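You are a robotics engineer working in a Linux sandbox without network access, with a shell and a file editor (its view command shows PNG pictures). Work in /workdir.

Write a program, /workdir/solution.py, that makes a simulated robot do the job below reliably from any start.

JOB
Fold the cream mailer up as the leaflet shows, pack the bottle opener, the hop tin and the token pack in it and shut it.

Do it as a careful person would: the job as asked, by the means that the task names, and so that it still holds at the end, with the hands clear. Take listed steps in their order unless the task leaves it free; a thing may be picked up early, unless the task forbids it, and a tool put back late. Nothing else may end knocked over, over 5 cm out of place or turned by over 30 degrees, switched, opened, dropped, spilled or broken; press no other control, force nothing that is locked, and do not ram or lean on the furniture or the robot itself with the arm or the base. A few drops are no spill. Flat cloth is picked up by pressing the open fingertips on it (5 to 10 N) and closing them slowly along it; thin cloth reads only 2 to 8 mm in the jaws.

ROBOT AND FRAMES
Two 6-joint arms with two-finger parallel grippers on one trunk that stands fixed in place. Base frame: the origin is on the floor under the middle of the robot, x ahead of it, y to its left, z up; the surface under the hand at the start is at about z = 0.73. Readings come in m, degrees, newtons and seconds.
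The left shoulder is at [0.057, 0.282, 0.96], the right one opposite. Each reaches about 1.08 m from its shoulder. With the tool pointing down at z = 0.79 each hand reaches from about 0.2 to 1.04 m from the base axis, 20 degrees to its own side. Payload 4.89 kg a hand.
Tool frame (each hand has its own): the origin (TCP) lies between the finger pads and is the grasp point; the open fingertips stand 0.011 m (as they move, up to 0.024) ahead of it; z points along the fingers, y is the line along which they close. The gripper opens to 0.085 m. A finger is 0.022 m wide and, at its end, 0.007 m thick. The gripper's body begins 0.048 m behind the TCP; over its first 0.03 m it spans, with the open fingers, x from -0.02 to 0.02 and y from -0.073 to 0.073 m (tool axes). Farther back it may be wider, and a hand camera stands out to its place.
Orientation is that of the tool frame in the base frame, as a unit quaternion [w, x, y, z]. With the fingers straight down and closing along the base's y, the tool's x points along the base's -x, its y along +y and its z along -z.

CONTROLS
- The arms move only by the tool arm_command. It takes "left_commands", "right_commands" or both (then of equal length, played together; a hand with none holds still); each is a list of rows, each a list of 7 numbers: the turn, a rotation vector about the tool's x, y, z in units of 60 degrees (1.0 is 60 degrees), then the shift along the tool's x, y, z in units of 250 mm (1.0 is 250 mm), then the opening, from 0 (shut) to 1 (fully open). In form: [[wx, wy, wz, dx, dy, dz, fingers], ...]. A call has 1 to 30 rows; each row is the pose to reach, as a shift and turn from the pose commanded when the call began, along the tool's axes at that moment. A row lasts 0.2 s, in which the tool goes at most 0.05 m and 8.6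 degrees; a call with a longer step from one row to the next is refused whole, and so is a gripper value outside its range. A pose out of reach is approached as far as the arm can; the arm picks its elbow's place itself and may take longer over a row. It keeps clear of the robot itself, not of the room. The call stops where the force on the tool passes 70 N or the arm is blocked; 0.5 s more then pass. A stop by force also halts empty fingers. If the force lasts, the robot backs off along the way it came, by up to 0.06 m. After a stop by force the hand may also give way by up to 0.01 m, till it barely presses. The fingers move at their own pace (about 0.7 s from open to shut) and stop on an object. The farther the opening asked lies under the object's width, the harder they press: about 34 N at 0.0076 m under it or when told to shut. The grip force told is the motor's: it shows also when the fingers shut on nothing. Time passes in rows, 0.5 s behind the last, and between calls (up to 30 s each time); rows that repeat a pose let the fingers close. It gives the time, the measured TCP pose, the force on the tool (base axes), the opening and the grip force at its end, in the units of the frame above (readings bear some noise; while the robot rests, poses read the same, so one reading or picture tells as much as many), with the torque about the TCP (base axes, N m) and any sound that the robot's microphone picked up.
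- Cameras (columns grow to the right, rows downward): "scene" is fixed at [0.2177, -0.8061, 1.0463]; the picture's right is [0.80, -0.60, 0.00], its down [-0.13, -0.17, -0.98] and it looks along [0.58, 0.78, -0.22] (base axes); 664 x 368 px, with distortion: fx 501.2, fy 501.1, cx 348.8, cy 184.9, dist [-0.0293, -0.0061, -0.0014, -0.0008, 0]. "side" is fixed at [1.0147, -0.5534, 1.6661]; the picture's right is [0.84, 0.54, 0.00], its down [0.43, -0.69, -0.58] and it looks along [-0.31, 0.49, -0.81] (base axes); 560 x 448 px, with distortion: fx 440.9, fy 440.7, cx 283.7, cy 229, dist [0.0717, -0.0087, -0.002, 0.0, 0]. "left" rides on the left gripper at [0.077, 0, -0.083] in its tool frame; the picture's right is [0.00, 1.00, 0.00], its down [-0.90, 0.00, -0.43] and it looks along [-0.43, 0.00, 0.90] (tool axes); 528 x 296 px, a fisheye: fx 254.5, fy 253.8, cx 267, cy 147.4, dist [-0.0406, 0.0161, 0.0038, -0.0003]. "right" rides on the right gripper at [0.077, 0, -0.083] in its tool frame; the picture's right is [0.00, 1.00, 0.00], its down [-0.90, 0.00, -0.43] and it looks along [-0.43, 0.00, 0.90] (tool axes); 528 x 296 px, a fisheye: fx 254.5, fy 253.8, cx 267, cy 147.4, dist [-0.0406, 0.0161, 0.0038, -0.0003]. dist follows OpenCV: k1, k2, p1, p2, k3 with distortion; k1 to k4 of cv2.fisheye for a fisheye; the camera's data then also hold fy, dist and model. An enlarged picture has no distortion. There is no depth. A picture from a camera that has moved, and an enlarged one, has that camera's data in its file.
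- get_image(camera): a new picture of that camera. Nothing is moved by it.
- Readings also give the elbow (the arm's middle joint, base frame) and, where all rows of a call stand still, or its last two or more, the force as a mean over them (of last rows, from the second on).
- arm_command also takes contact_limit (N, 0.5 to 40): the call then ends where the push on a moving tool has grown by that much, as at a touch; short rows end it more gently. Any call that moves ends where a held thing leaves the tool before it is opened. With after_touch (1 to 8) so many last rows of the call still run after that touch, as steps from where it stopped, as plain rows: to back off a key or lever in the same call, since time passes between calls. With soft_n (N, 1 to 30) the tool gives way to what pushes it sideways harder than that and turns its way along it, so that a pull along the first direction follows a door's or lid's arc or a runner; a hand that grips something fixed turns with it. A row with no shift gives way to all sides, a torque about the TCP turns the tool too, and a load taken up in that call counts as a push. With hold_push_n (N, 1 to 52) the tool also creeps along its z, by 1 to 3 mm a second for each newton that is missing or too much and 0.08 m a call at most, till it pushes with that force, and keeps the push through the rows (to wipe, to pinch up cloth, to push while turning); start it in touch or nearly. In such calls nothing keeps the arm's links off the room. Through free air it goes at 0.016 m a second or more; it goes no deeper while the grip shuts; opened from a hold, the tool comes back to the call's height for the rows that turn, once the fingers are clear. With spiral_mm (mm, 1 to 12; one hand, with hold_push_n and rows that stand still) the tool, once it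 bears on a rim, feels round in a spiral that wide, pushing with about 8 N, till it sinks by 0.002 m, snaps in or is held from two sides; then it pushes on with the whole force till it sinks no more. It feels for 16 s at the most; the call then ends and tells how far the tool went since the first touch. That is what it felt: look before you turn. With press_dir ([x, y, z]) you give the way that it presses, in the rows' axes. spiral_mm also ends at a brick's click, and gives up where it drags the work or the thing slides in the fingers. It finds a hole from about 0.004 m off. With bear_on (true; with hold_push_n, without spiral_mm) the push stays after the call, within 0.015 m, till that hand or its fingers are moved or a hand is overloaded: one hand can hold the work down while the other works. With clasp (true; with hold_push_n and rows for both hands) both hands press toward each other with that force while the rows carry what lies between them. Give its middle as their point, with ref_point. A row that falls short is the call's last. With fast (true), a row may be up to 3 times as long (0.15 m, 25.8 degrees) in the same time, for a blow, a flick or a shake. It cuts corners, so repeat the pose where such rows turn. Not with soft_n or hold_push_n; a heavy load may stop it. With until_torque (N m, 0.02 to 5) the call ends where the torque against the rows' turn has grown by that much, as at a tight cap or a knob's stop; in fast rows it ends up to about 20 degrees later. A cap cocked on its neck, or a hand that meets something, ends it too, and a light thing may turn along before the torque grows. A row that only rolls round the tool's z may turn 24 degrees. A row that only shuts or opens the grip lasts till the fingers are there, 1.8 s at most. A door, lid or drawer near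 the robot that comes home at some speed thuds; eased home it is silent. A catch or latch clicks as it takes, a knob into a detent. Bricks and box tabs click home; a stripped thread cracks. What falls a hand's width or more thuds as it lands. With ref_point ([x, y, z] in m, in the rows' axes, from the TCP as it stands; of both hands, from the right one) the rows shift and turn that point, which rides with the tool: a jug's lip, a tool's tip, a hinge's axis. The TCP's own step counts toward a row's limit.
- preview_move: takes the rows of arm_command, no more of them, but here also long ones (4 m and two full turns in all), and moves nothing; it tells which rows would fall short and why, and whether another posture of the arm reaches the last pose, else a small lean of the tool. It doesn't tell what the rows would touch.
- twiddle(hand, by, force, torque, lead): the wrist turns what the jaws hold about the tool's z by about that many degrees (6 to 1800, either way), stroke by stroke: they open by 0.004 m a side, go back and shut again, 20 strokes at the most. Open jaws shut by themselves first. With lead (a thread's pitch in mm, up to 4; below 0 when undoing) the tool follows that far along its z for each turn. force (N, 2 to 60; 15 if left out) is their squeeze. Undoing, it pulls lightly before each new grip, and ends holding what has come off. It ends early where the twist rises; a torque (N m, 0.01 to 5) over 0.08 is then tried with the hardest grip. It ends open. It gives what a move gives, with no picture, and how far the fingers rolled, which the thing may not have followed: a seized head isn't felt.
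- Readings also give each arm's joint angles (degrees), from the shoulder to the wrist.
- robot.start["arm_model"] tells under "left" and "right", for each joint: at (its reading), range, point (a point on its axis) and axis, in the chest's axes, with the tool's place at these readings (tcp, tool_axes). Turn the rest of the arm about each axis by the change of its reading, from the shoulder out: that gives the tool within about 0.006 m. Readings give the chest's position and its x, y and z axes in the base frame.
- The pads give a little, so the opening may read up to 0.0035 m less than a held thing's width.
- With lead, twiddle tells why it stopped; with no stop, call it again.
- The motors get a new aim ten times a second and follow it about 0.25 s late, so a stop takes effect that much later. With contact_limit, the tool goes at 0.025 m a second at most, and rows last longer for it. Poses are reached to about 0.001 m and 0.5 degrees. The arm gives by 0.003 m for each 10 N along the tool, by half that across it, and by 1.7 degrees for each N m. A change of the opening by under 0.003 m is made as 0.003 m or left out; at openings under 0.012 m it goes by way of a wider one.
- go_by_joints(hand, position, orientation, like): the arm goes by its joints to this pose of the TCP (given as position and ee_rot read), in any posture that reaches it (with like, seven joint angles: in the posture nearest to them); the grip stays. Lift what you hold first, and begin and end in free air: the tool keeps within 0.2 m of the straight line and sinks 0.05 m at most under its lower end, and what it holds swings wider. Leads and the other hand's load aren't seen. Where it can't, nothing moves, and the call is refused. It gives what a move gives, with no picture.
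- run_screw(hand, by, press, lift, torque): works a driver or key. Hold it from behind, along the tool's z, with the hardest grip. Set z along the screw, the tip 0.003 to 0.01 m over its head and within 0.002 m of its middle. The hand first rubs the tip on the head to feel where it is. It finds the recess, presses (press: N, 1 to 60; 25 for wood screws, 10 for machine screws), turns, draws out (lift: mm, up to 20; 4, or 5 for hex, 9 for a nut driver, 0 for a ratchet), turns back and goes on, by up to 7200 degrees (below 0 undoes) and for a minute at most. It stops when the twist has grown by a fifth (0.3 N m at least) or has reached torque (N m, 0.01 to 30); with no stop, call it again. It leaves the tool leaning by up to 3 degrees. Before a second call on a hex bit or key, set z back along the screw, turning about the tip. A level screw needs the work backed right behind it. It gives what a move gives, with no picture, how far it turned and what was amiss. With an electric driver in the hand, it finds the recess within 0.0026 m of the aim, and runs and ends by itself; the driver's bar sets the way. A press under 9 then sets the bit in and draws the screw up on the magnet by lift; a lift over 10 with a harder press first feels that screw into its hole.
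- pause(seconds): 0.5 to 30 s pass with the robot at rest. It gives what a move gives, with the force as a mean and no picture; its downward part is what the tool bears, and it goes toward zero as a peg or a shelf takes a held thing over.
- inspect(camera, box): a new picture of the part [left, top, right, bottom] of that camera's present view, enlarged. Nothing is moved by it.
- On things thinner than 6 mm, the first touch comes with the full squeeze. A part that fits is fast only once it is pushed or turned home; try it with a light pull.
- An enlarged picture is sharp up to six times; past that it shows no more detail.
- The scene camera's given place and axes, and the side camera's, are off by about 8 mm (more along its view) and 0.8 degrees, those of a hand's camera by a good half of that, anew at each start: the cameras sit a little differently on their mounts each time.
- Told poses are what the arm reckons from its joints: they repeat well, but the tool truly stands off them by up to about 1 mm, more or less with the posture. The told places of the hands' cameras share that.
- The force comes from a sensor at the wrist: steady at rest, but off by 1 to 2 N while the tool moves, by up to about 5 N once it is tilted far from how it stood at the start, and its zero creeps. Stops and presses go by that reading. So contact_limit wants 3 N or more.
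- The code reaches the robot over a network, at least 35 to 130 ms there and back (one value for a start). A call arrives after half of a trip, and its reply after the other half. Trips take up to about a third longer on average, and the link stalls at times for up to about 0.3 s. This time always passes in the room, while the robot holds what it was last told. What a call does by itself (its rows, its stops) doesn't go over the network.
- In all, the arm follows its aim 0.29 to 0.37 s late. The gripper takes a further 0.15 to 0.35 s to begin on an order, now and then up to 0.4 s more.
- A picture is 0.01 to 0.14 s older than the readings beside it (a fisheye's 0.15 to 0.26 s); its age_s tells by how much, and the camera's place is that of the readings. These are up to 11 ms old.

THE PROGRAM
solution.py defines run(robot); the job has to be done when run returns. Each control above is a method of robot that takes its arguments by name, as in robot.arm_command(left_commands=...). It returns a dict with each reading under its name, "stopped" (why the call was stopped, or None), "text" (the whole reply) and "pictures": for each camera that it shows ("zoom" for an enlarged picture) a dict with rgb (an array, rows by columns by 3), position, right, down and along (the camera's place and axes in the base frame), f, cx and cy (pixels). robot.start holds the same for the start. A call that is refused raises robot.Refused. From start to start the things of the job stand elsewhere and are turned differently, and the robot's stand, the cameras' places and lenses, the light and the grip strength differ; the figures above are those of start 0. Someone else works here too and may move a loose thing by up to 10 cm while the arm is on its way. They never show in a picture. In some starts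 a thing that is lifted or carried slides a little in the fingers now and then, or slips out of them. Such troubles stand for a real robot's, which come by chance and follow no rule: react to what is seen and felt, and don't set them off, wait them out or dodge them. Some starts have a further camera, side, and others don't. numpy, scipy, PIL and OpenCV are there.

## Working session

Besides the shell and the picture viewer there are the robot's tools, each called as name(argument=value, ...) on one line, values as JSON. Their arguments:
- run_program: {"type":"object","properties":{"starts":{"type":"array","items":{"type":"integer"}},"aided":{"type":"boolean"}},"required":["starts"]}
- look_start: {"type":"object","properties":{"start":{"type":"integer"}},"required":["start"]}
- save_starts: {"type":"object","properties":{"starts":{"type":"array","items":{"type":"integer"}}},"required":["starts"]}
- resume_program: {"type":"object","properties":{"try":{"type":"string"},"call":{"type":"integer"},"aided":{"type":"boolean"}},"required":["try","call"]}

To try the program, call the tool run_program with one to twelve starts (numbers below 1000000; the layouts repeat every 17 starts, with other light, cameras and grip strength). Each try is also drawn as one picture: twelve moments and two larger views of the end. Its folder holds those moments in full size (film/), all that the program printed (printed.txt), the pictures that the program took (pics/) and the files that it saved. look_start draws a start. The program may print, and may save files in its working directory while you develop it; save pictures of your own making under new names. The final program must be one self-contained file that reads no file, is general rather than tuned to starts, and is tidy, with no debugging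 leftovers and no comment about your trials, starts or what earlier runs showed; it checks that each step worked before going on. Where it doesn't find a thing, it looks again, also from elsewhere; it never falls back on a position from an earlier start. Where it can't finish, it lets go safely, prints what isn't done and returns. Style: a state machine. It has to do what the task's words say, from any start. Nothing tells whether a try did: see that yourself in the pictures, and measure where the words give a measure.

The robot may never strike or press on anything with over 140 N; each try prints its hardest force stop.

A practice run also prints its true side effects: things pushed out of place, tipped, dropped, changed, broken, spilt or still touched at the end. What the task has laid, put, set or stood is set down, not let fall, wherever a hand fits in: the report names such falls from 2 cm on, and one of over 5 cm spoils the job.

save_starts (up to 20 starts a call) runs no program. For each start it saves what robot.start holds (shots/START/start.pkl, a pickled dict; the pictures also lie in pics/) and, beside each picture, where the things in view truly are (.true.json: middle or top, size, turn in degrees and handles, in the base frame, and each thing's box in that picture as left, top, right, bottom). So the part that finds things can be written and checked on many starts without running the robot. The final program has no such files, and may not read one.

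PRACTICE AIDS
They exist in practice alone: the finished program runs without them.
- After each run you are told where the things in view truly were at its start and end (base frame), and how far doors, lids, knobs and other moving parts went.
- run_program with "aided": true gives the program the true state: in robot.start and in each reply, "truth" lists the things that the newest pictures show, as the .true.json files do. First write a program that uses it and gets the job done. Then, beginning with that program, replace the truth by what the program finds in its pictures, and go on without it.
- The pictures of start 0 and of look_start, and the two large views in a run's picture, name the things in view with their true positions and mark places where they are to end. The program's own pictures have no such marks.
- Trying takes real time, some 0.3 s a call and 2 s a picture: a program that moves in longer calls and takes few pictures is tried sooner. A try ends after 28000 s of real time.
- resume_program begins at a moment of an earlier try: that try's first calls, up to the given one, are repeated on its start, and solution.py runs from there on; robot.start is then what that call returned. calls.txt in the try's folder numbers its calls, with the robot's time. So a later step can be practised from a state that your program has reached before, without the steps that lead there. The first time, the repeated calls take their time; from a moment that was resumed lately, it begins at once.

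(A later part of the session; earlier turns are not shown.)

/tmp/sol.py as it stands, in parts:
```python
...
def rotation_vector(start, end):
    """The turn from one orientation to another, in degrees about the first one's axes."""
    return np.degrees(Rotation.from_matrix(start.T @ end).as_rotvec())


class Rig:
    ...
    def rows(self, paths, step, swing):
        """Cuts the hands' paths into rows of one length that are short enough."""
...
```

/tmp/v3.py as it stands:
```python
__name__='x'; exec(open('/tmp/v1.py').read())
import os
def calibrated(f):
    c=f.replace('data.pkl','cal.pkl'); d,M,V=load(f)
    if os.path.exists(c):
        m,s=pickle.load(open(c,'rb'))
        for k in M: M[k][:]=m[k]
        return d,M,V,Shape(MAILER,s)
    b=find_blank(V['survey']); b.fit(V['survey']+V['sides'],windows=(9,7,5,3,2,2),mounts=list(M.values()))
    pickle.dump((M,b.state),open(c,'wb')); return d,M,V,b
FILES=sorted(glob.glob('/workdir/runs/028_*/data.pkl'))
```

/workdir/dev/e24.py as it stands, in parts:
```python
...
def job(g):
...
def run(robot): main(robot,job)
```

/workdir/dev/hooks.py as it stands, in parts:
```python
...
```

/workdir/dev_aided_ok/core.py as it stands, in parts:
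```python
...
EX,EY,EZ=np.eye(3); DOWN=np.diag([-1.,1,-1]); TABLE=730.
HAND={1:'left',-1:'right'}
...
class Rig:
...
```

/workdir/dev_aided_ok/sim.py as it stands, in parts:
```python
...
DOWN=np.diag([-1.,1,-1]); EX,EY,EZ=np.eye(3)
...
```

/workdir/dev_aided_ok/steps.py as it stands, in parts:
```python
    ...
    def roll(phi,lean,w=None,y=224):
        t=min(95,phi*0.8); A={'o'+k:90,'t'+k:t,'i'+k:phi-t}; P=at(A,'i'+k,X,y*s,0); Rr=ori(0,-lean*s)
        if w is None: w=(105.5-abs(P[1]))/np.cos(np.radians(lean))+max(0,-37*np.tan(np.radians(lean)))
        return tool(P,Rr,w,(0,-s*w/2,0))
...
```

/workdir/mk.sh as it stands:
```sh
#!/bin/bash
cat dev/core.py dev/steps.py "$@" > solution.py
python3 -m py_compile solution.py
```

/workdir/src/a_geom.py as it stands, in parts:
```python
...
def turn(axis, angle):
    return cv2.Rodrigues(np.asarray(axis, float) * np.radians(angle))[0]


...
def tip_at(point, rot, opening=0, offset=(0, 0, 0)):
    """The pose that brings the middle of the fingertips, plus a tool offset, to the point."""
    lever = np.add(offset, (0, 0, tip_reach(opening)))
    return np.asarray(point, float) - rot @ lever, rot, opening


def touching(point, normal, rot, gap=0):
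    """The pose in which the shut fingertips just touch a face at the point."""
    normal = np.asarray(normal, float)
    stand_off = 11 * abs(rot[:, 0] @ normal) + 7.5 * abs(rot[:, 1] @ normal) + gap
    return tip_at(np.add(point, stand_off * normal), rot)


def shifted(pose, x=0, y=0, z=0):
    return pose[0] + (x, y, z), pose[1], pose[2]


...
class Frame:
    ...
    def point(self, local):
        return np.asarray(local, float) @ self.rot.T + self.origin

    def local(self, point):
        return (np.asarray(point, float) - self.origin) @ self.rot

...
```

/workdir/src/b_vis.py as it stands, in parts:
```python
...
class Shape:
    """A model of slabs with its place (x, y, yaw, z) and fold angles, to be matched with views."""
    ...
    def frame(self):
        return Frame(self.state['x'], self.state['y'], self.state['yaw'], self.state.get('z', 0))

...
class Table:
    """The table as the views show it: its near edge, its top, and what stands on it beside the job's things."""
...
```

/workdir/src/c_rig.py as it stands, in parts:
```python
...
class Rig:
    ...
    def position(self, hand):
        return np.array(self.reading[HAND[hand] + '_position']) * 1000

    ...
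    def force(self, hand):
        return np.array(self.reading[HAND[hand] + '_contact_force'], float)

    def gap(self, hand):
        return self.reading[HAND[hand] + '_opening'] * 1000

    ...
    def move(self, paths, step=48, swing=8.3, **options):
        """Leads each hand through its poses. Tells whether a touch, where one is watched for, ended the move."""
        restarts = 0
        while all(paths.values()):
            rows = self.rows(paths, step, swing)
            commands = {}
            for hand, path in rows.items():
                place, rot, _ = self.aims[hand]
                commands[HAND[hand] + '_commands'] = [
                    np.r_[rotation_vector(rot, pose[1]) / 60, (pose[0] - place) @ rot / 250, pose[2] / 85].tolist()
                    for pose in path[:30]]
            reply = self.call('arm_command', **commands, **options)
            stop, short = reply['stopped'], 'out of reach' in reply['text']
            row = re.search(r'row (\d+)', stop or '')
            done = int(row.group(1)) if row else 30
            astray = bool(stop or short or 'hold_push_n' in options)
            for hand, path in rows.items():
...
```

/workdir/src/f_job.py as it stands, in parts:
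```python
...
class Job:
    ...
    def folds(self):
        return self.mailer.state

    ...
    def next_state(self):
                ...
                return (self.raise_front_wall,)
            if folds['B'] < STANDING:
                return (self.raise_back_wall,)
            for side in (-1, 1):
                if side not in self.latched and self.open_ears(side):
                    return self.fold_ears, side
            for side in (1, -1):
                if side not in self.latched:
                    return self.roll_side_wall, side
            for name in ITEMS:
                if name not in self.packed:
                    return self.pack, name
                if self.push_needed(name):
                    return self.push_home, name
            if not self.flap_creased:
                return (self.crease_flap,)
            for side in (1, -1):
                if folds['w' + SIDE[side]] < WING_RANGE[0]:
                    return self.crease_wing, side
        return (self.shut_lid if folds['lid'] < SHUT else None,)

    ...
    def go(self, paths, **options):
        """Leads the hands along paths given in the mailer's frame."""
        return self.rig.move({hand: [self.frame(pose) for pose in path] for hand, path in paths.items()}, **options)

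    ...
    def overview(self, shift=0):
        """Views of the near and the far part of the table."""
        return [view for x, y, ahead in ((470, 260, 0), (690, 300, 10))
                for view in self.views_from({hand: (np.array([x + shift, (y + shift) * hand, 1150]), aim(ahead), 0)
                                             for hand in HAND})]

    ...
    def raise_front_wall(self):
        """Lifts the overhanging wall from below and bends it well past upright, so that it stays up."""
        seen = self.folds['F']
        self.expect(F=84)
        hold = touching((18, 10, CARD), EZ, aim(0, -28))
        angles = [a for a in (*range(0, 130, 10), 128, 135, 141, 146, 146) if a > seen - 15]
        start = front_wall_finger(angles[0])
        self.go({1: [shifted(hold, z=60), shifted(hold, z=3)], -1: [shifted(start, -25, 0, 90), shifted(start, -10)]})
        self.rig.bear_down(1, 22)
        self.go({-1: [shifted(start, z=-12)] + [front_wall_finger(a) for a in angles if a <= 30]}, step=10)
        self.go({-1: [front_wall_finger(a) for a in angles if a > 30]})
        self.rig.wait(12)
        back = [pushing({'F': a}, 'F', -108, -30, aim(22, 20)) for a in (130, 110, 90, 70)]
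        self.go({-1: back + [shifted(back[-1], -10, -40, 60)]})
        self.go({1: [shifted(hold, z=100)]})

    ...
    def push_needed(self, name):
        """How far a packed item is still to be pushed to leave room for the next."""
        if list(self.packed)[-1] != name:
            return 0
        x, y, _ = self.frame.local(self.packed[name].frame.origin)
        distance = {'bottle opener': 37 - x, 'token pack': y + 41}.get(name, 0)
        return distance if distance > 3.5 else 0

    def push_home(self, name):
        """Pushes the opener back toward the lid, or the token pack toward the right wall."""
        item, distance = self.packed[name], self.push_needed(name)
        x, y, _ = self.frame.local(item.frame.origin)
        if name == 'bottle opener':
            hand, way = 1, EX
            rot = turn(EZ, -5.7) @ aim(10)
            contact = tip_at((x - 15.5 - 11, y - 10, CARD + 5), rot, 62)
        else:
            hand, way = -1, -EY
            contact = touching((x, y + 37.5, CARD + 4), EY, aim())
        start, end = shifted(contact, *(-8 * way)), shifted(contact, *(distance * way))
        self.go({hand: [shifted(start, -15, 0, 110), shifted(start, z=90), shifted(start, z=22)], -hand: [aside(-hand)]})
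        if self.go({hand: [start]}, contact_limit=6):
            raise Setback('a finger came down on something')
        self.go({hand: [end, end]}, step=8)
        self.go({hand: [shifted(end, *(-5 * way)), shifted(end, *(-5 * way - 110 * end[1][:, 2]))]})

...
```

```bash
        found = []
        for state in mailer.search(views, reach, swing, step, keep):
            shape = Shape(MAILER, state).fit(views, windows=(step + 2, 4))
            for fold in touched:
                shape.scan(views, fold, range(0, 121, 3), carried_by(fold))
            bent = [name for name in MAILER if shape.state.get(name, 0) > 10 or name == 'lid' and shape.state['B'] > 10]
            found.append(shape.fit(views, ['x', 'y', 'yaw', *bent], (4, 3, 2)))
        best = max(found, key=lambda shape: shape.support(views))
        if best.support(views) > 0.4:
            return best
    raise Setback('the mailer is not where it was')


def find_item(name''')
open('/workdir/src/b_vis.py','w').write(s)
E
cat > dev/hooks.py <<'E'


# ======================= dev hooks
import os, sys, time, pickle, builtins, traceback
np.set_printoptions(precision=1, suppress=True, linewidth=200)
_LOG = sys.stdout if os.path.exists('mk.sh') else open('log.txt', 'w')
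def log(*a): builtins.print(*a, file=_LOG, flush=True)
def print(*a): log('## ', *a); builtins.print(*a) if _LOG is not sys.stdout else None
TN = {'front wall': 'F', 'back wall': 'B', 'lid': 'lid', 'tuck flap': 'flap'}
for _s, _k in (('left', 'L'), ('right', 'R')):
    TN.update({_s + ' front ear': 'eF' + _k, _s + ' back ear': 'eB' + _k, _s + ' outer wall': 'o' + _k, _s + ' wall top': 't' + _k, _s + ' inner wall': 'i' + _k, _s + ' lid wing': 'w' + _k})
class DEV: T = {}; n = 0; old = {}; looks = 0; trust = True; stop = None; job = None
def take(r):
    for t in r.get('truth', []): DEV.T[t['name'].replace('cream mailer ', '')] = dict(t, n=DEV.n)
def angles(): return {v: DEV.T[k]['now'] for k, v in TN.items() if k in DEV.T}
def true_state():
    if 'cream mailer' not in DEV.T: return None
    t = DEV.T['cream mailer']; c = np.array(t['centre']) * 1000
    return dict(angles(), x=c[0] + .5, y=c[1] + .5, yaw=wrap(t['yaw'] + 90))
_call = Rig.call
def call(self, control, **a):
    DEV.n += 1; r = _call(self, control, **a); take(r)
    if control == 'get_image': return r
    f = sys._getframe(1)
    while f.f_code.co_name in ('move', 'go', 'wait', 'bear_down', 'views_from', '<listcomp>', '<dictcomp>'): f = f.f_back
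    A = angles(); ch = ' '.join('%s=%.0f' % (k, v) for k, v in A.items() if abs(v - DEV.old.get(k, 0)) >= 1.5)
    DEV.old = {k: (v if abs(v - DEV.old.get(k, 0)) >= 1.5 else DEV.old.get(k, 0)) for k, v in A.items()}
    t = DEV.T.get('cream mailer'); box = '%d,%d,%d,%d t%d' % (*np.array(t['centre']) * 1000 - (0, 0, 730), wrap(t['yaw'] + 90), t['tilt']) if t else ''
    extra = ' '.join(str(r[k])[:130] for k in r if k != 'text' and r[k] and ('reach' in k or k in ('heard', 'stopped'))) if True else ''
    log('%d t%.0f %s:%d | %s | %s | L%d,%d,%d R%d,%d,%d o%.1f/%.1f %s' % (DEV.n, r['clock'], f.f_code.co_name, f.f_lineno, ch, box, *self.force(1), *self.force(-1), self.gap(1), self.gap(-1), extra))
    return r
Rig.call = call
def dump(tag, views, **more):
    DEV.looks += 1
    pickle.dump(dict(more, n=DEV.n, T=dict(DEV.T), truth=true_state(), views=[(v.lens, v.mount.copy(), v.camera.table) for v in views]), open('v%03d_%s.pkl' % (DEV.n, tag), 'wb'))
_track = track
def track(mailer, views, touched, *rest):
    dump('track', views, prior=dict(mailer.state), touched=list(touched)); tr = true_state(); t0 = time.process_time()
    try: sh = _track(mailer, views, touched, *rest)
    except Setback:
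        log('TRACK FAILED')
        if not (tr and DEV.trust): raise
        return Shape(MAILER, {**mailer.state, **tr})
    txt = 'TRACK %.2f (%.1fs) ' % (sh.support(views), time.process_time() - t0)
    if not tr: log(txt, ' '.join('%s=%.1f' % kv for kv in sh.state.items() if abs(kv[1]) > .5)); return sh
    e = {k: wrap(sh.state[k] - v) if k not in 'xy' else sh.state[k] - v for k, v in tr.items()}
    log(txt, 'err %.1f %.1f %.1f' % (e['x'], e['y'], e['yaw']), ' '.join('%s=%.0f%+.0f' % (k, tr[k], v) for k, v in e.items() if k in MAILER and (abs(v) > 2.5 or k in touched)))
    if DEV.trust:
        bad = [k for k, v in e.items() if abs(v) > (4 if k in MAILER else 3 if k != 'yaw' else 2)]
        if bad: log('   OVERRIDE', bad); sh.state.update({k: tr[k] for k in bad})
    return sh
_find_item = find_item
def find_item(name, views, grid, allowed=True, floor=0.0):
    it = _find_item(name, views, grid, allowed, floor); t = DEV.T.get(name)
    if grid.cell < 4: dump('item_' + name.split()[-1], views, name=name, grid=(grid.low, grid.cell, grid.x.shape), allowed=allowed, floor=floor)
    if it is None:
        if grid.cell < 4 or len(views) > 2: log('   item', name, 'None')
    elif t:
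        e = np.array([it.state['x'] - t['centre'][0] * 1000 - .5, it.state['y'] - t['centre'][1] * 1000 - .5, wrap(it.state['yaw'] - t['yaw'], SYMMETRY[name]) * (name != 'hop tin')])
        if grid.cell < 4 or len(views) > 2 or np.abs(e).max() > 5: log('   item', name, 'err', e, '%.2f' % it.score[0], it.score[1], DEV.job.frame.local(np.array(t['centre']) * 1000) if floor else '', 'yaw %d tilt %d' % (wrap(t['yaw'] - DEV.job.frame.yaw), t['tilt']) if floor else '')
    else: log('   item', name, '%.0f %.0f %.0f' % (it.state['x'], it.state['y'], it.state['yaw']), '%.2f' % it.score[0], it.score[1], DEV.job.frame.local(it.frame.origin) if floor else '')
    return it
_Table = Table
def Table(views, blank):
    dump('survey', views, prior=dict(blank.state)); t = _Table(views, blank)
    log('TABLE', t.edge, t.right, t.left, 'mounts', views[0].mount, views[1].mount, 'support %.2f' % blank.support(views)); return t
class Stop(Exception): pass
_next = Job.next_state
def next_state(self):
    keep = {k: v for k, v in vars(self).items() if k not in ('rig', 'tries', 'table', 'mailer', 'items', 'packed', 'route', 'frame')}
    if self.mailer: pickle.dump(dict(keep=keep, table=vars(self.table) | {'grid': None}, mailer=self.mailer.state, items={k: v.state for k, v in self.items.items()}, packed={k: v.state for k, v in self.packed.items()}, cams={h: vars(c) for h, c in self.rig.cameras.items()}, aims=self.rig.aims), open('s%03d.pkl' % DEV.n, 'wb'))
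    step = _next(self); name = step[0].__name__ if step[0] else None
    log('=== %d %s %s' % (DEV.n, name, step[1:]))
    if name is not None and name == DEV.stop: raise Stop
    return step
Job.next_state = next_state
def restore(job, d):
    vars(job).update(d['keep']); job.table = _Table.__new__(_Table); vars(job.table).update(d['table']); job.table.grid = Grid()
    job.mailer = Shape(MAILER, d['mailer']); job.frame = job.mailer.frame
    job.items = {k: Shape(ITEMS[k], v) for k, v in d['items'].items()}; job.packed = {k: Shape(ITEMS[k], v) for k, v in d['packed'].items()}
    for h, c in d['cams'].items(): vars(job.rig.cameras[h]).update(c)
    job.rig.aims = d['aims']; job.rig.adrift = set()
SAVED = None
def run(robot):
    take(robot.start); job = DEV.job = Job(robot)
    if SAVED:
        import base64, zlib; DEV.n = SAVED[0]; restore(job, pickle.loads(zlib.decompress(base64.b64decode(SAVED[1]))))
    try: job.run()
    except Stop: pass
    except Exception: log(traceback.format_exc()); raise
    log('END', ' '.join('%s=%.0f' % kv for kv in angles().items()))
E
cat > build.py <<'E'
"""build.py final | dev [stop=NAME] [from=runs/X/sNNN.pkl] [notrust] [extra=file]"""
import sys,glob,re,base64,zlib,py_compile
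src=''.join(open(f).read() for f in sorted(glob.glob('/workdir/src/*.py')))
opt=dict(a.split('=') if '=' in a else (a,1) for a in sys.argv[1:])
if 'final' in opt: src=''.join(l for l in src.splitlines(True) if not l.rstrip().endswith('# dev'))
else:
    src+=open('/workdir/dev/hooks.py').read()
    if 'stop' in opt: src+='DEV.stop=%r\n'%opt['stop']
    if 'notrust' in opt: src+='DEV.trust=False\n'
    if 'from' in opt: src+='SAVED=(%d,%r)\n'%(int(re.search(r's(\d+).pkl',opt['from']).group(1)),base64.b64encode(zlib.compress(open(opt['from'],'rb').read())).decode())
    if 'extra' in opt: src+=open(opt['extra']).read()
out=opt.get('out','/workdir/solution.py'); open(out,'w').write(src); py_compile.compile(out,doraise=True)
E
python3 build.py dev out=/tmp/sol.py && python3 -m pyflakes /tmp/sol.py | head; wc -l /tmp/sol.py
```

```text
1492 /tmp/sol.py
python3.13: No module named pyflakes
```

```bash
cd /workdir && cat > dev/dry.py <<'E'
"""dry run with a fake robot: python3 dev/dry.py [layoutfile index] ; reports clearances"""
import sys,glob,pickle
S={}; exec(open('/workdir/dev/sim.py').read().split('_c={}')[0],S)
exec(open('/tmp/v3.py').read())
idx=int(sys.argv[1]); d,M,V,blank=calibrated(FILES[idx]); views0=V['survey']+V['sides']; tb=Table(views0,blank)
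items0={n:find_item(n,views0,tb.grid,tb.top&~tb.obstacles) for n in ITEMS}
exec(compile(''.join(open(f).read() for f in sorted(glob.glob('/workdir/src/*.py'))),'sol','exec'))
from scipy.spatial import cKDTree
class Fake:
    class Refused(Exception): pass
    def __init__(s): s.p={h:(np.array([600,280.*h,1050]),DOWN,85) for h in HAND}; s.t=0; s.rows=[]; s.g={1:85,-1:85}; s.start=s.rep()
    def rep(s,**k):
        r=dict(stopped=None,text='',clock=s.t,**k)
        for h,n in HAND.items(): p,R,w=s.p[h]; r.update({n+'_position':p/1000,n+'_ee_rot':np.roll(Rotation.from_matrix(R).as_quat(),1),n+'_contact_force':[0,0,0],n+'_opening':s.g[h]/1000})
        return r
    def pause(s,seconds): s.t+=seconds; return s.rep()
    def arm_command(s,**a):
        f=sys._getframe(1)
        while f.f_code.co_name in('call','move','go','wait','bear_down','views_from'): f=f.f_back
        fn=f.f_code.co_name; p0=dict(s.p); n=max(len(a.get(k+'_commands',[])) for k in HAND.values()); assert 1<=n<=30
        for i in range(n):
            for h,k in HAND.items():
                if k+'_commands' in a:
                    r=np.array(a[k+'_commands'][i]); new=(p0[h][0]+p0[h][1]@r[3:6]*250,p0[h][1]@turn(r[:3],60),r[6]*85); assert 0<=r[6]<=1,(fn,r)
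                    assert np.linalg.norm(new[0]-s.p[h][0])<50 and np.linalg.norm(rotation_vector(s.p[h][1],new[1]))<8.6
                    if new[2]!=s.p[h][2]: s.g[h]=max(new[2],{'pinch':3,'crease_flap':3,'roll_side_wall':9.2}.get(fn,0)) if fn!='pick_up' or new[2]>s.p[h][2] or new[2]==0 else new[2]+8
                    s.p[h]=new
            s.rows.append((fn,f.f_lineno,dict(s.p),job.frame,dict(BEFORE),dict(job.folds) if job.mailer else {}))
        s.t+=n*.2+.6; return s.rep(heard='click, click' if fn=='roll_side_wall' else None)
BEFORE={}
Rig.views=lambda s,h=HAND: views0[:len(h)]
def track(m,v,t): return Shape(MAILER,m.state)
def survey(s): s.overview(); s.mailer=Shape(MAILER,blank.state); s.frame=s.mailer.frame; s.table=tb; s.folds.update({n:0. for n in MAILER if n!='base'}); s.items=dict(items0)
Job.survey=survey; Job.note_items=lambda s,v: None
def find_item(n,*a): return items0[n]
_pack=Job.pack
def pack(s,n):
    _pack(s,n); P=PACKING[n]; x,y,_=s.frame.point((*(P.spot-P.along*turn(EZ,P.heading)[:2,0]),0)); s.packed[n]=Shape(ITEMS[n],dict(x=x,y=y,yaw=P.heading))
Job.pack=pack; _push=Job.push_home
def push_home(s,n):
    k=s.push_needed(n); _push(s,n); s.packed[n].state['x' if n[0]=='b' else 'y']+=k if n[0]=='b' else -k
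Job.push_home=push_home; _n=Job.next_state
def ns(s):
    BEFORE.update(s.folds if s.mailer else {}); r=_n(s); print('%.0f'%rob.t,r[0] and r[0].__name__,r[1:],end='; '); return r
Job.next_state=ns
rob=Fake(); job=Job(rob); job.run()
import itertools
q={h:None for h in HAND}; last={}
for (fn,ln),grp in itertools.groupby(rob.rows,lambda r:r[:2]):
    best={}
    for _,_,P,F,A0,A1 in grp:
        G={}
        for h,(p,R,w) in P.items():
            pts,lab=S['gripper'](w); G[h]=pts@R.T+p
            if h in last and last[h] is P[h]: continue
            last[h]=P[h]; q[h],ok=S['ik'](HAND[h],p,R,q[h]); arm=S['armpts'](HAND[h],q[h])
            def note(k,v): best[k]=min(best.get(k,1e9),v)
            if not ok: note(HAND[h][0]+'NOIK',0)
            if abs(q[h][5])>165: note(HAND[h][0]+'wrist',0)
            if G[h][:,0].min()<215: note(HAND[h][0]+'body',G[h][:,0].min())
            if arm[-25:,0].min()<235: note(HAND[h][0]+'wristx',arm[-25:,0].min())
            if F is None or len(sys.argv)<3: continue
            L=F.local(G[h])
            if L[lab!='pad',2].min()<3: note(HAND[h][0]+'table',L[lab!='pad',2].min())
            for nm,(dd,j) in S['pandist'](L,A0).items():
                d1=S['pandist'](L[max(0,j-1):j+2],A1)[nm][0]
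                if dd<5 and d1<5: note('%s:%s/%s'%(HAND[h][0],lab[j],nm),dd)
        dd=cKDTree(G[1][::3]).query(G[-1][::3],distance_upper_bound=25)[0].min()
        if dd<25: best['HH']=min(best.get('HH',99),dd)
    if best: print(fn,ln,' '.join('%s=%.0f'%kv for kv in best.items()))
E
time python3 dev/dry.py 7 c 2>&1 | tail -90
```

```text
0 survey (); 6 clear_away ('token pack',); 19 align_blank (); 34 raise_front_wall (); 60 raise_back_wall (); 115 fold_ears (-1,); 146 fold_ears (1,); 177 roll_side_wall (1,); 215 roll_side_wall (-1,); 250 pack ('bottle opener',); 270 push_home ('bottle opener',); 279 pack ('token pack',); 296 push_home ('token pack',); 304 pack ('hop tin',); 321 crease_flap (); 344 crease_wing (1,); 369 crease_wing (-1,); 394 shut_lid (); 429 None (); The mailer is folded, packed and shut.
align_blank 1096 l:pad/eBL=5 l:pad/oL=5 r:pad/eFR=5
align_blank 1099 l:pad/eBL=1 l:pad/oL=1 l:pad/tL=5 r:pad/eFR=1 r:pad/oR=1 r:pad/tR=5
align_blank 1100 l:pad/iL=-1 r:pad/eFR=-1 r:pad/F=-1 l:pad/wL=-1 l:pad/lid=-1
align_blank 1102 l:pad/wL=-1
raise_front_wall 1113 rwristx=117 rbody=149 l:pad/base=3 rtable=-20
raise_front_wall 1114 l:pad/base=3
raise_front_wall 1115 rbody=169 rwristx=134 rtable=-32
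raise_front_wall 1116 rbody=188 rwristx=150
raise_front_wall 1119 rwristx=146 rbody=199
look 981 rbody=210 rwristx=157 lwristx=213
pinch 1160 lwristx=218
pinch 1161 l:pad/F=-1
raise_back_wall 1132 l:pad/F=-1 lwristx=186
raise_back_wall 1134 lwristx=197 l:pad/F=-1 l:fol/F=-1
raise_back_wall 1135 lwristx=232
raise_back_wall 1140 l:pad/tL=4 l:pad/iL=3
raise_back_wall 1144 l:pad/tL=4 l:pad/iL=3
look 981 lwristx=213 rwristx=209
pinch 1160 lwristx=218 rwristx=109 rbody=201
pinch 1161 l:pad/F=-1
hold_box 1170 l:fol/F=-1 l:pad/F=-1
fold_ears 1188 rwristx=128
look 981 lwristx=235 rwristx=231
pinch 1160 lwristx=135
pinch 1161 r:pad/F=-1
hold_box 1170 r:pad/F=-1
fold_ears 1188 lwristx=152
look 981 lwristx=235 rwristx=231
pinch 1161 r:pad/F=-1
hold_box 1170 r:pad/F=-1
straighten_back_wall 1239 l:pad/wL=-1
roll_side_wall 1206 r:pad/F=-1
roll_side_wall 1208 r:pad/F=-1
roll_side_wall 1211 l:pad/eFL=-1
roll_side_wall 1216 l:pad/eFL=-1 l:spr/eBL=2
roll_side_wall 1220 l:fol/eFL=-1 l:spr/eBL=0
roll_side_wall 1222 l:pad/eFL=-1 l:spr/eBL=-1 l:pad/base=2 l:fol/eFL=-1 l:pad/oL=2
roll_side_wall 1226 l:fol/eFL=-1 l:spr/eBL=-0
roll_side_wall 1230 l:pad/eFL=4
look 981 lwristx=235 rwristx=231
pinch 1161 l:pad/F=-1
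hold_box 1170 l:pad/F=-1
roll_side_wall 1206 l:pad/F=-1
roll_side_wall 1208 l:fol/F=-1 l:pad/F=-1
roll_side_wall 1211 r:pad/eFR=-1
roll_side_wall 1216 r:pad/eFR=-1 r:spr/eBR=2
roll_side_wall 1220 r:fol/eFR=-1 r:spr/eBR=0
roll_side_wall 1222 r:pad/eFR=-1 r:spr/eBR=-1 r:pad/base=2 r:fol/eFR=-1 r:pad/oR=2
roll_side_wall 1226 r:fol/eFR=-1 r:spr/eBR=-0
roll_side_wall 1230 r:pad/eFR=4
look 981 lwristx=235 rwristx=231
set_down 1289 l:pad/base=3
set_down 1292 l:pad/base=3
look 981 lwristx=235 rwristx=231
push_home 1330 l:spr/F=3
push_home 1331 l:pad/base=3 l:spr/F=-1
push_home 1333 l:pad/base=3
push_home 1334 l:pad/base=3
look 981 lwristx=235 rwristx=231
set_down 1289 r:pad/base=1
look 981 lwristx=235 rwristx=231
push_home 1331 r:pad/base=4
push_home 1333 r:pad/base=4
push_home 1334 r:pad/base=4
look 981 lwristx=235 rwristx=231
set_down 1289 l:pad/base=1
set_down 1292 l:pad/base=3 l:cpl/tL=5 l:cpl/iL=4
look 981 lwristx=235 rwristx=231
pinch 1161 r:pad/F=-1
hold_box 1170 r:pad/F=-1
look 981 lwristx=235 rwristx=231
pinch 1161 r:pad/F=-1
hold_box 1170 r:pad/F=-1
crease_wing 1361 l:pad/lid=-0
look 981 lwristx=235 rwristx=231
pinch 1161 l:pad/F=-1
hold_box 1170 l:pad/F=-1
crease_wing 1361 r:pad/lid=-0
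look 981 lwristx=235 rwristx=231
shut_lid 1375 l:pad/B=-1 l:pad/lid=-1 l:pad/eBL=1 l:pad/oL=4 l:pad/wL=0
shut_lid 1392 l:pad/B=1 l:pad/lid=2
look 981 lwristx=235 rwristx=231
real	0m40.231s
user	0m40.024s
sys	0m0.122s
```

```bash
cd /workdir && python3 - <<'E'
s=open('src/f_job.py').read()
a=s.index("        if name == 'bottle opener':\n            hand, way = 1, EX"); b=s.index("        self.go({hand: [shifted(start, -15, 0, 110)")
s=s[:a]+'''        if name == 'bottle opener':
            hand, way = 1, EX
            start, end = (tip_at((x - 26.5 + travel, y - 10, CARD + 5), turn(EZ, -5.7) @ aim(lean), 62)
                          for travel, lean in ((-7, 0), (distance, 8)))
        else:
            hand, way = -1, -EY
            start, end = (touching((x, y + 37.5 - travel, CARD + 4), EY, aim()) for travel in (-8, distance))
'''+s[b:]
s=s.replace("shifted(start, -25, 0, 90), shifted(start, -10)","shifted(start, -10, 0, 90), shifted(start, -10)")
open('src/f_job.py','w').write(s)
E
python3 dev/dry.py 0 && python3 build.py dev
```

```text
0 survey (); 6 align_blank (); 18 align_blank (); 31 clear_away ('hop tin',); 45 align_blank (); 54 raise_front_wall (); 81 raise_back_wall (); 135 fold_ears (-1,); 167 fold_ears (1,); 198 roll_side_wall (1,); 236 roll_side_wall (-1,); 270 pack ('bottle opener',); 293 push_home ('bottle opener',); 302 pack ('token pack',); 321 push_home ('token pack',); 329 pack ('hop tin',); 346 crease_flap (); 368 crease_wing (1,); 393 crease_wing (-1,); 418 shut_lid (); 454 None (); The mailer is folded, packed and shut.
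align_blank 1100 lNOIK=0
align_blank 1102 lNOIK=0
```

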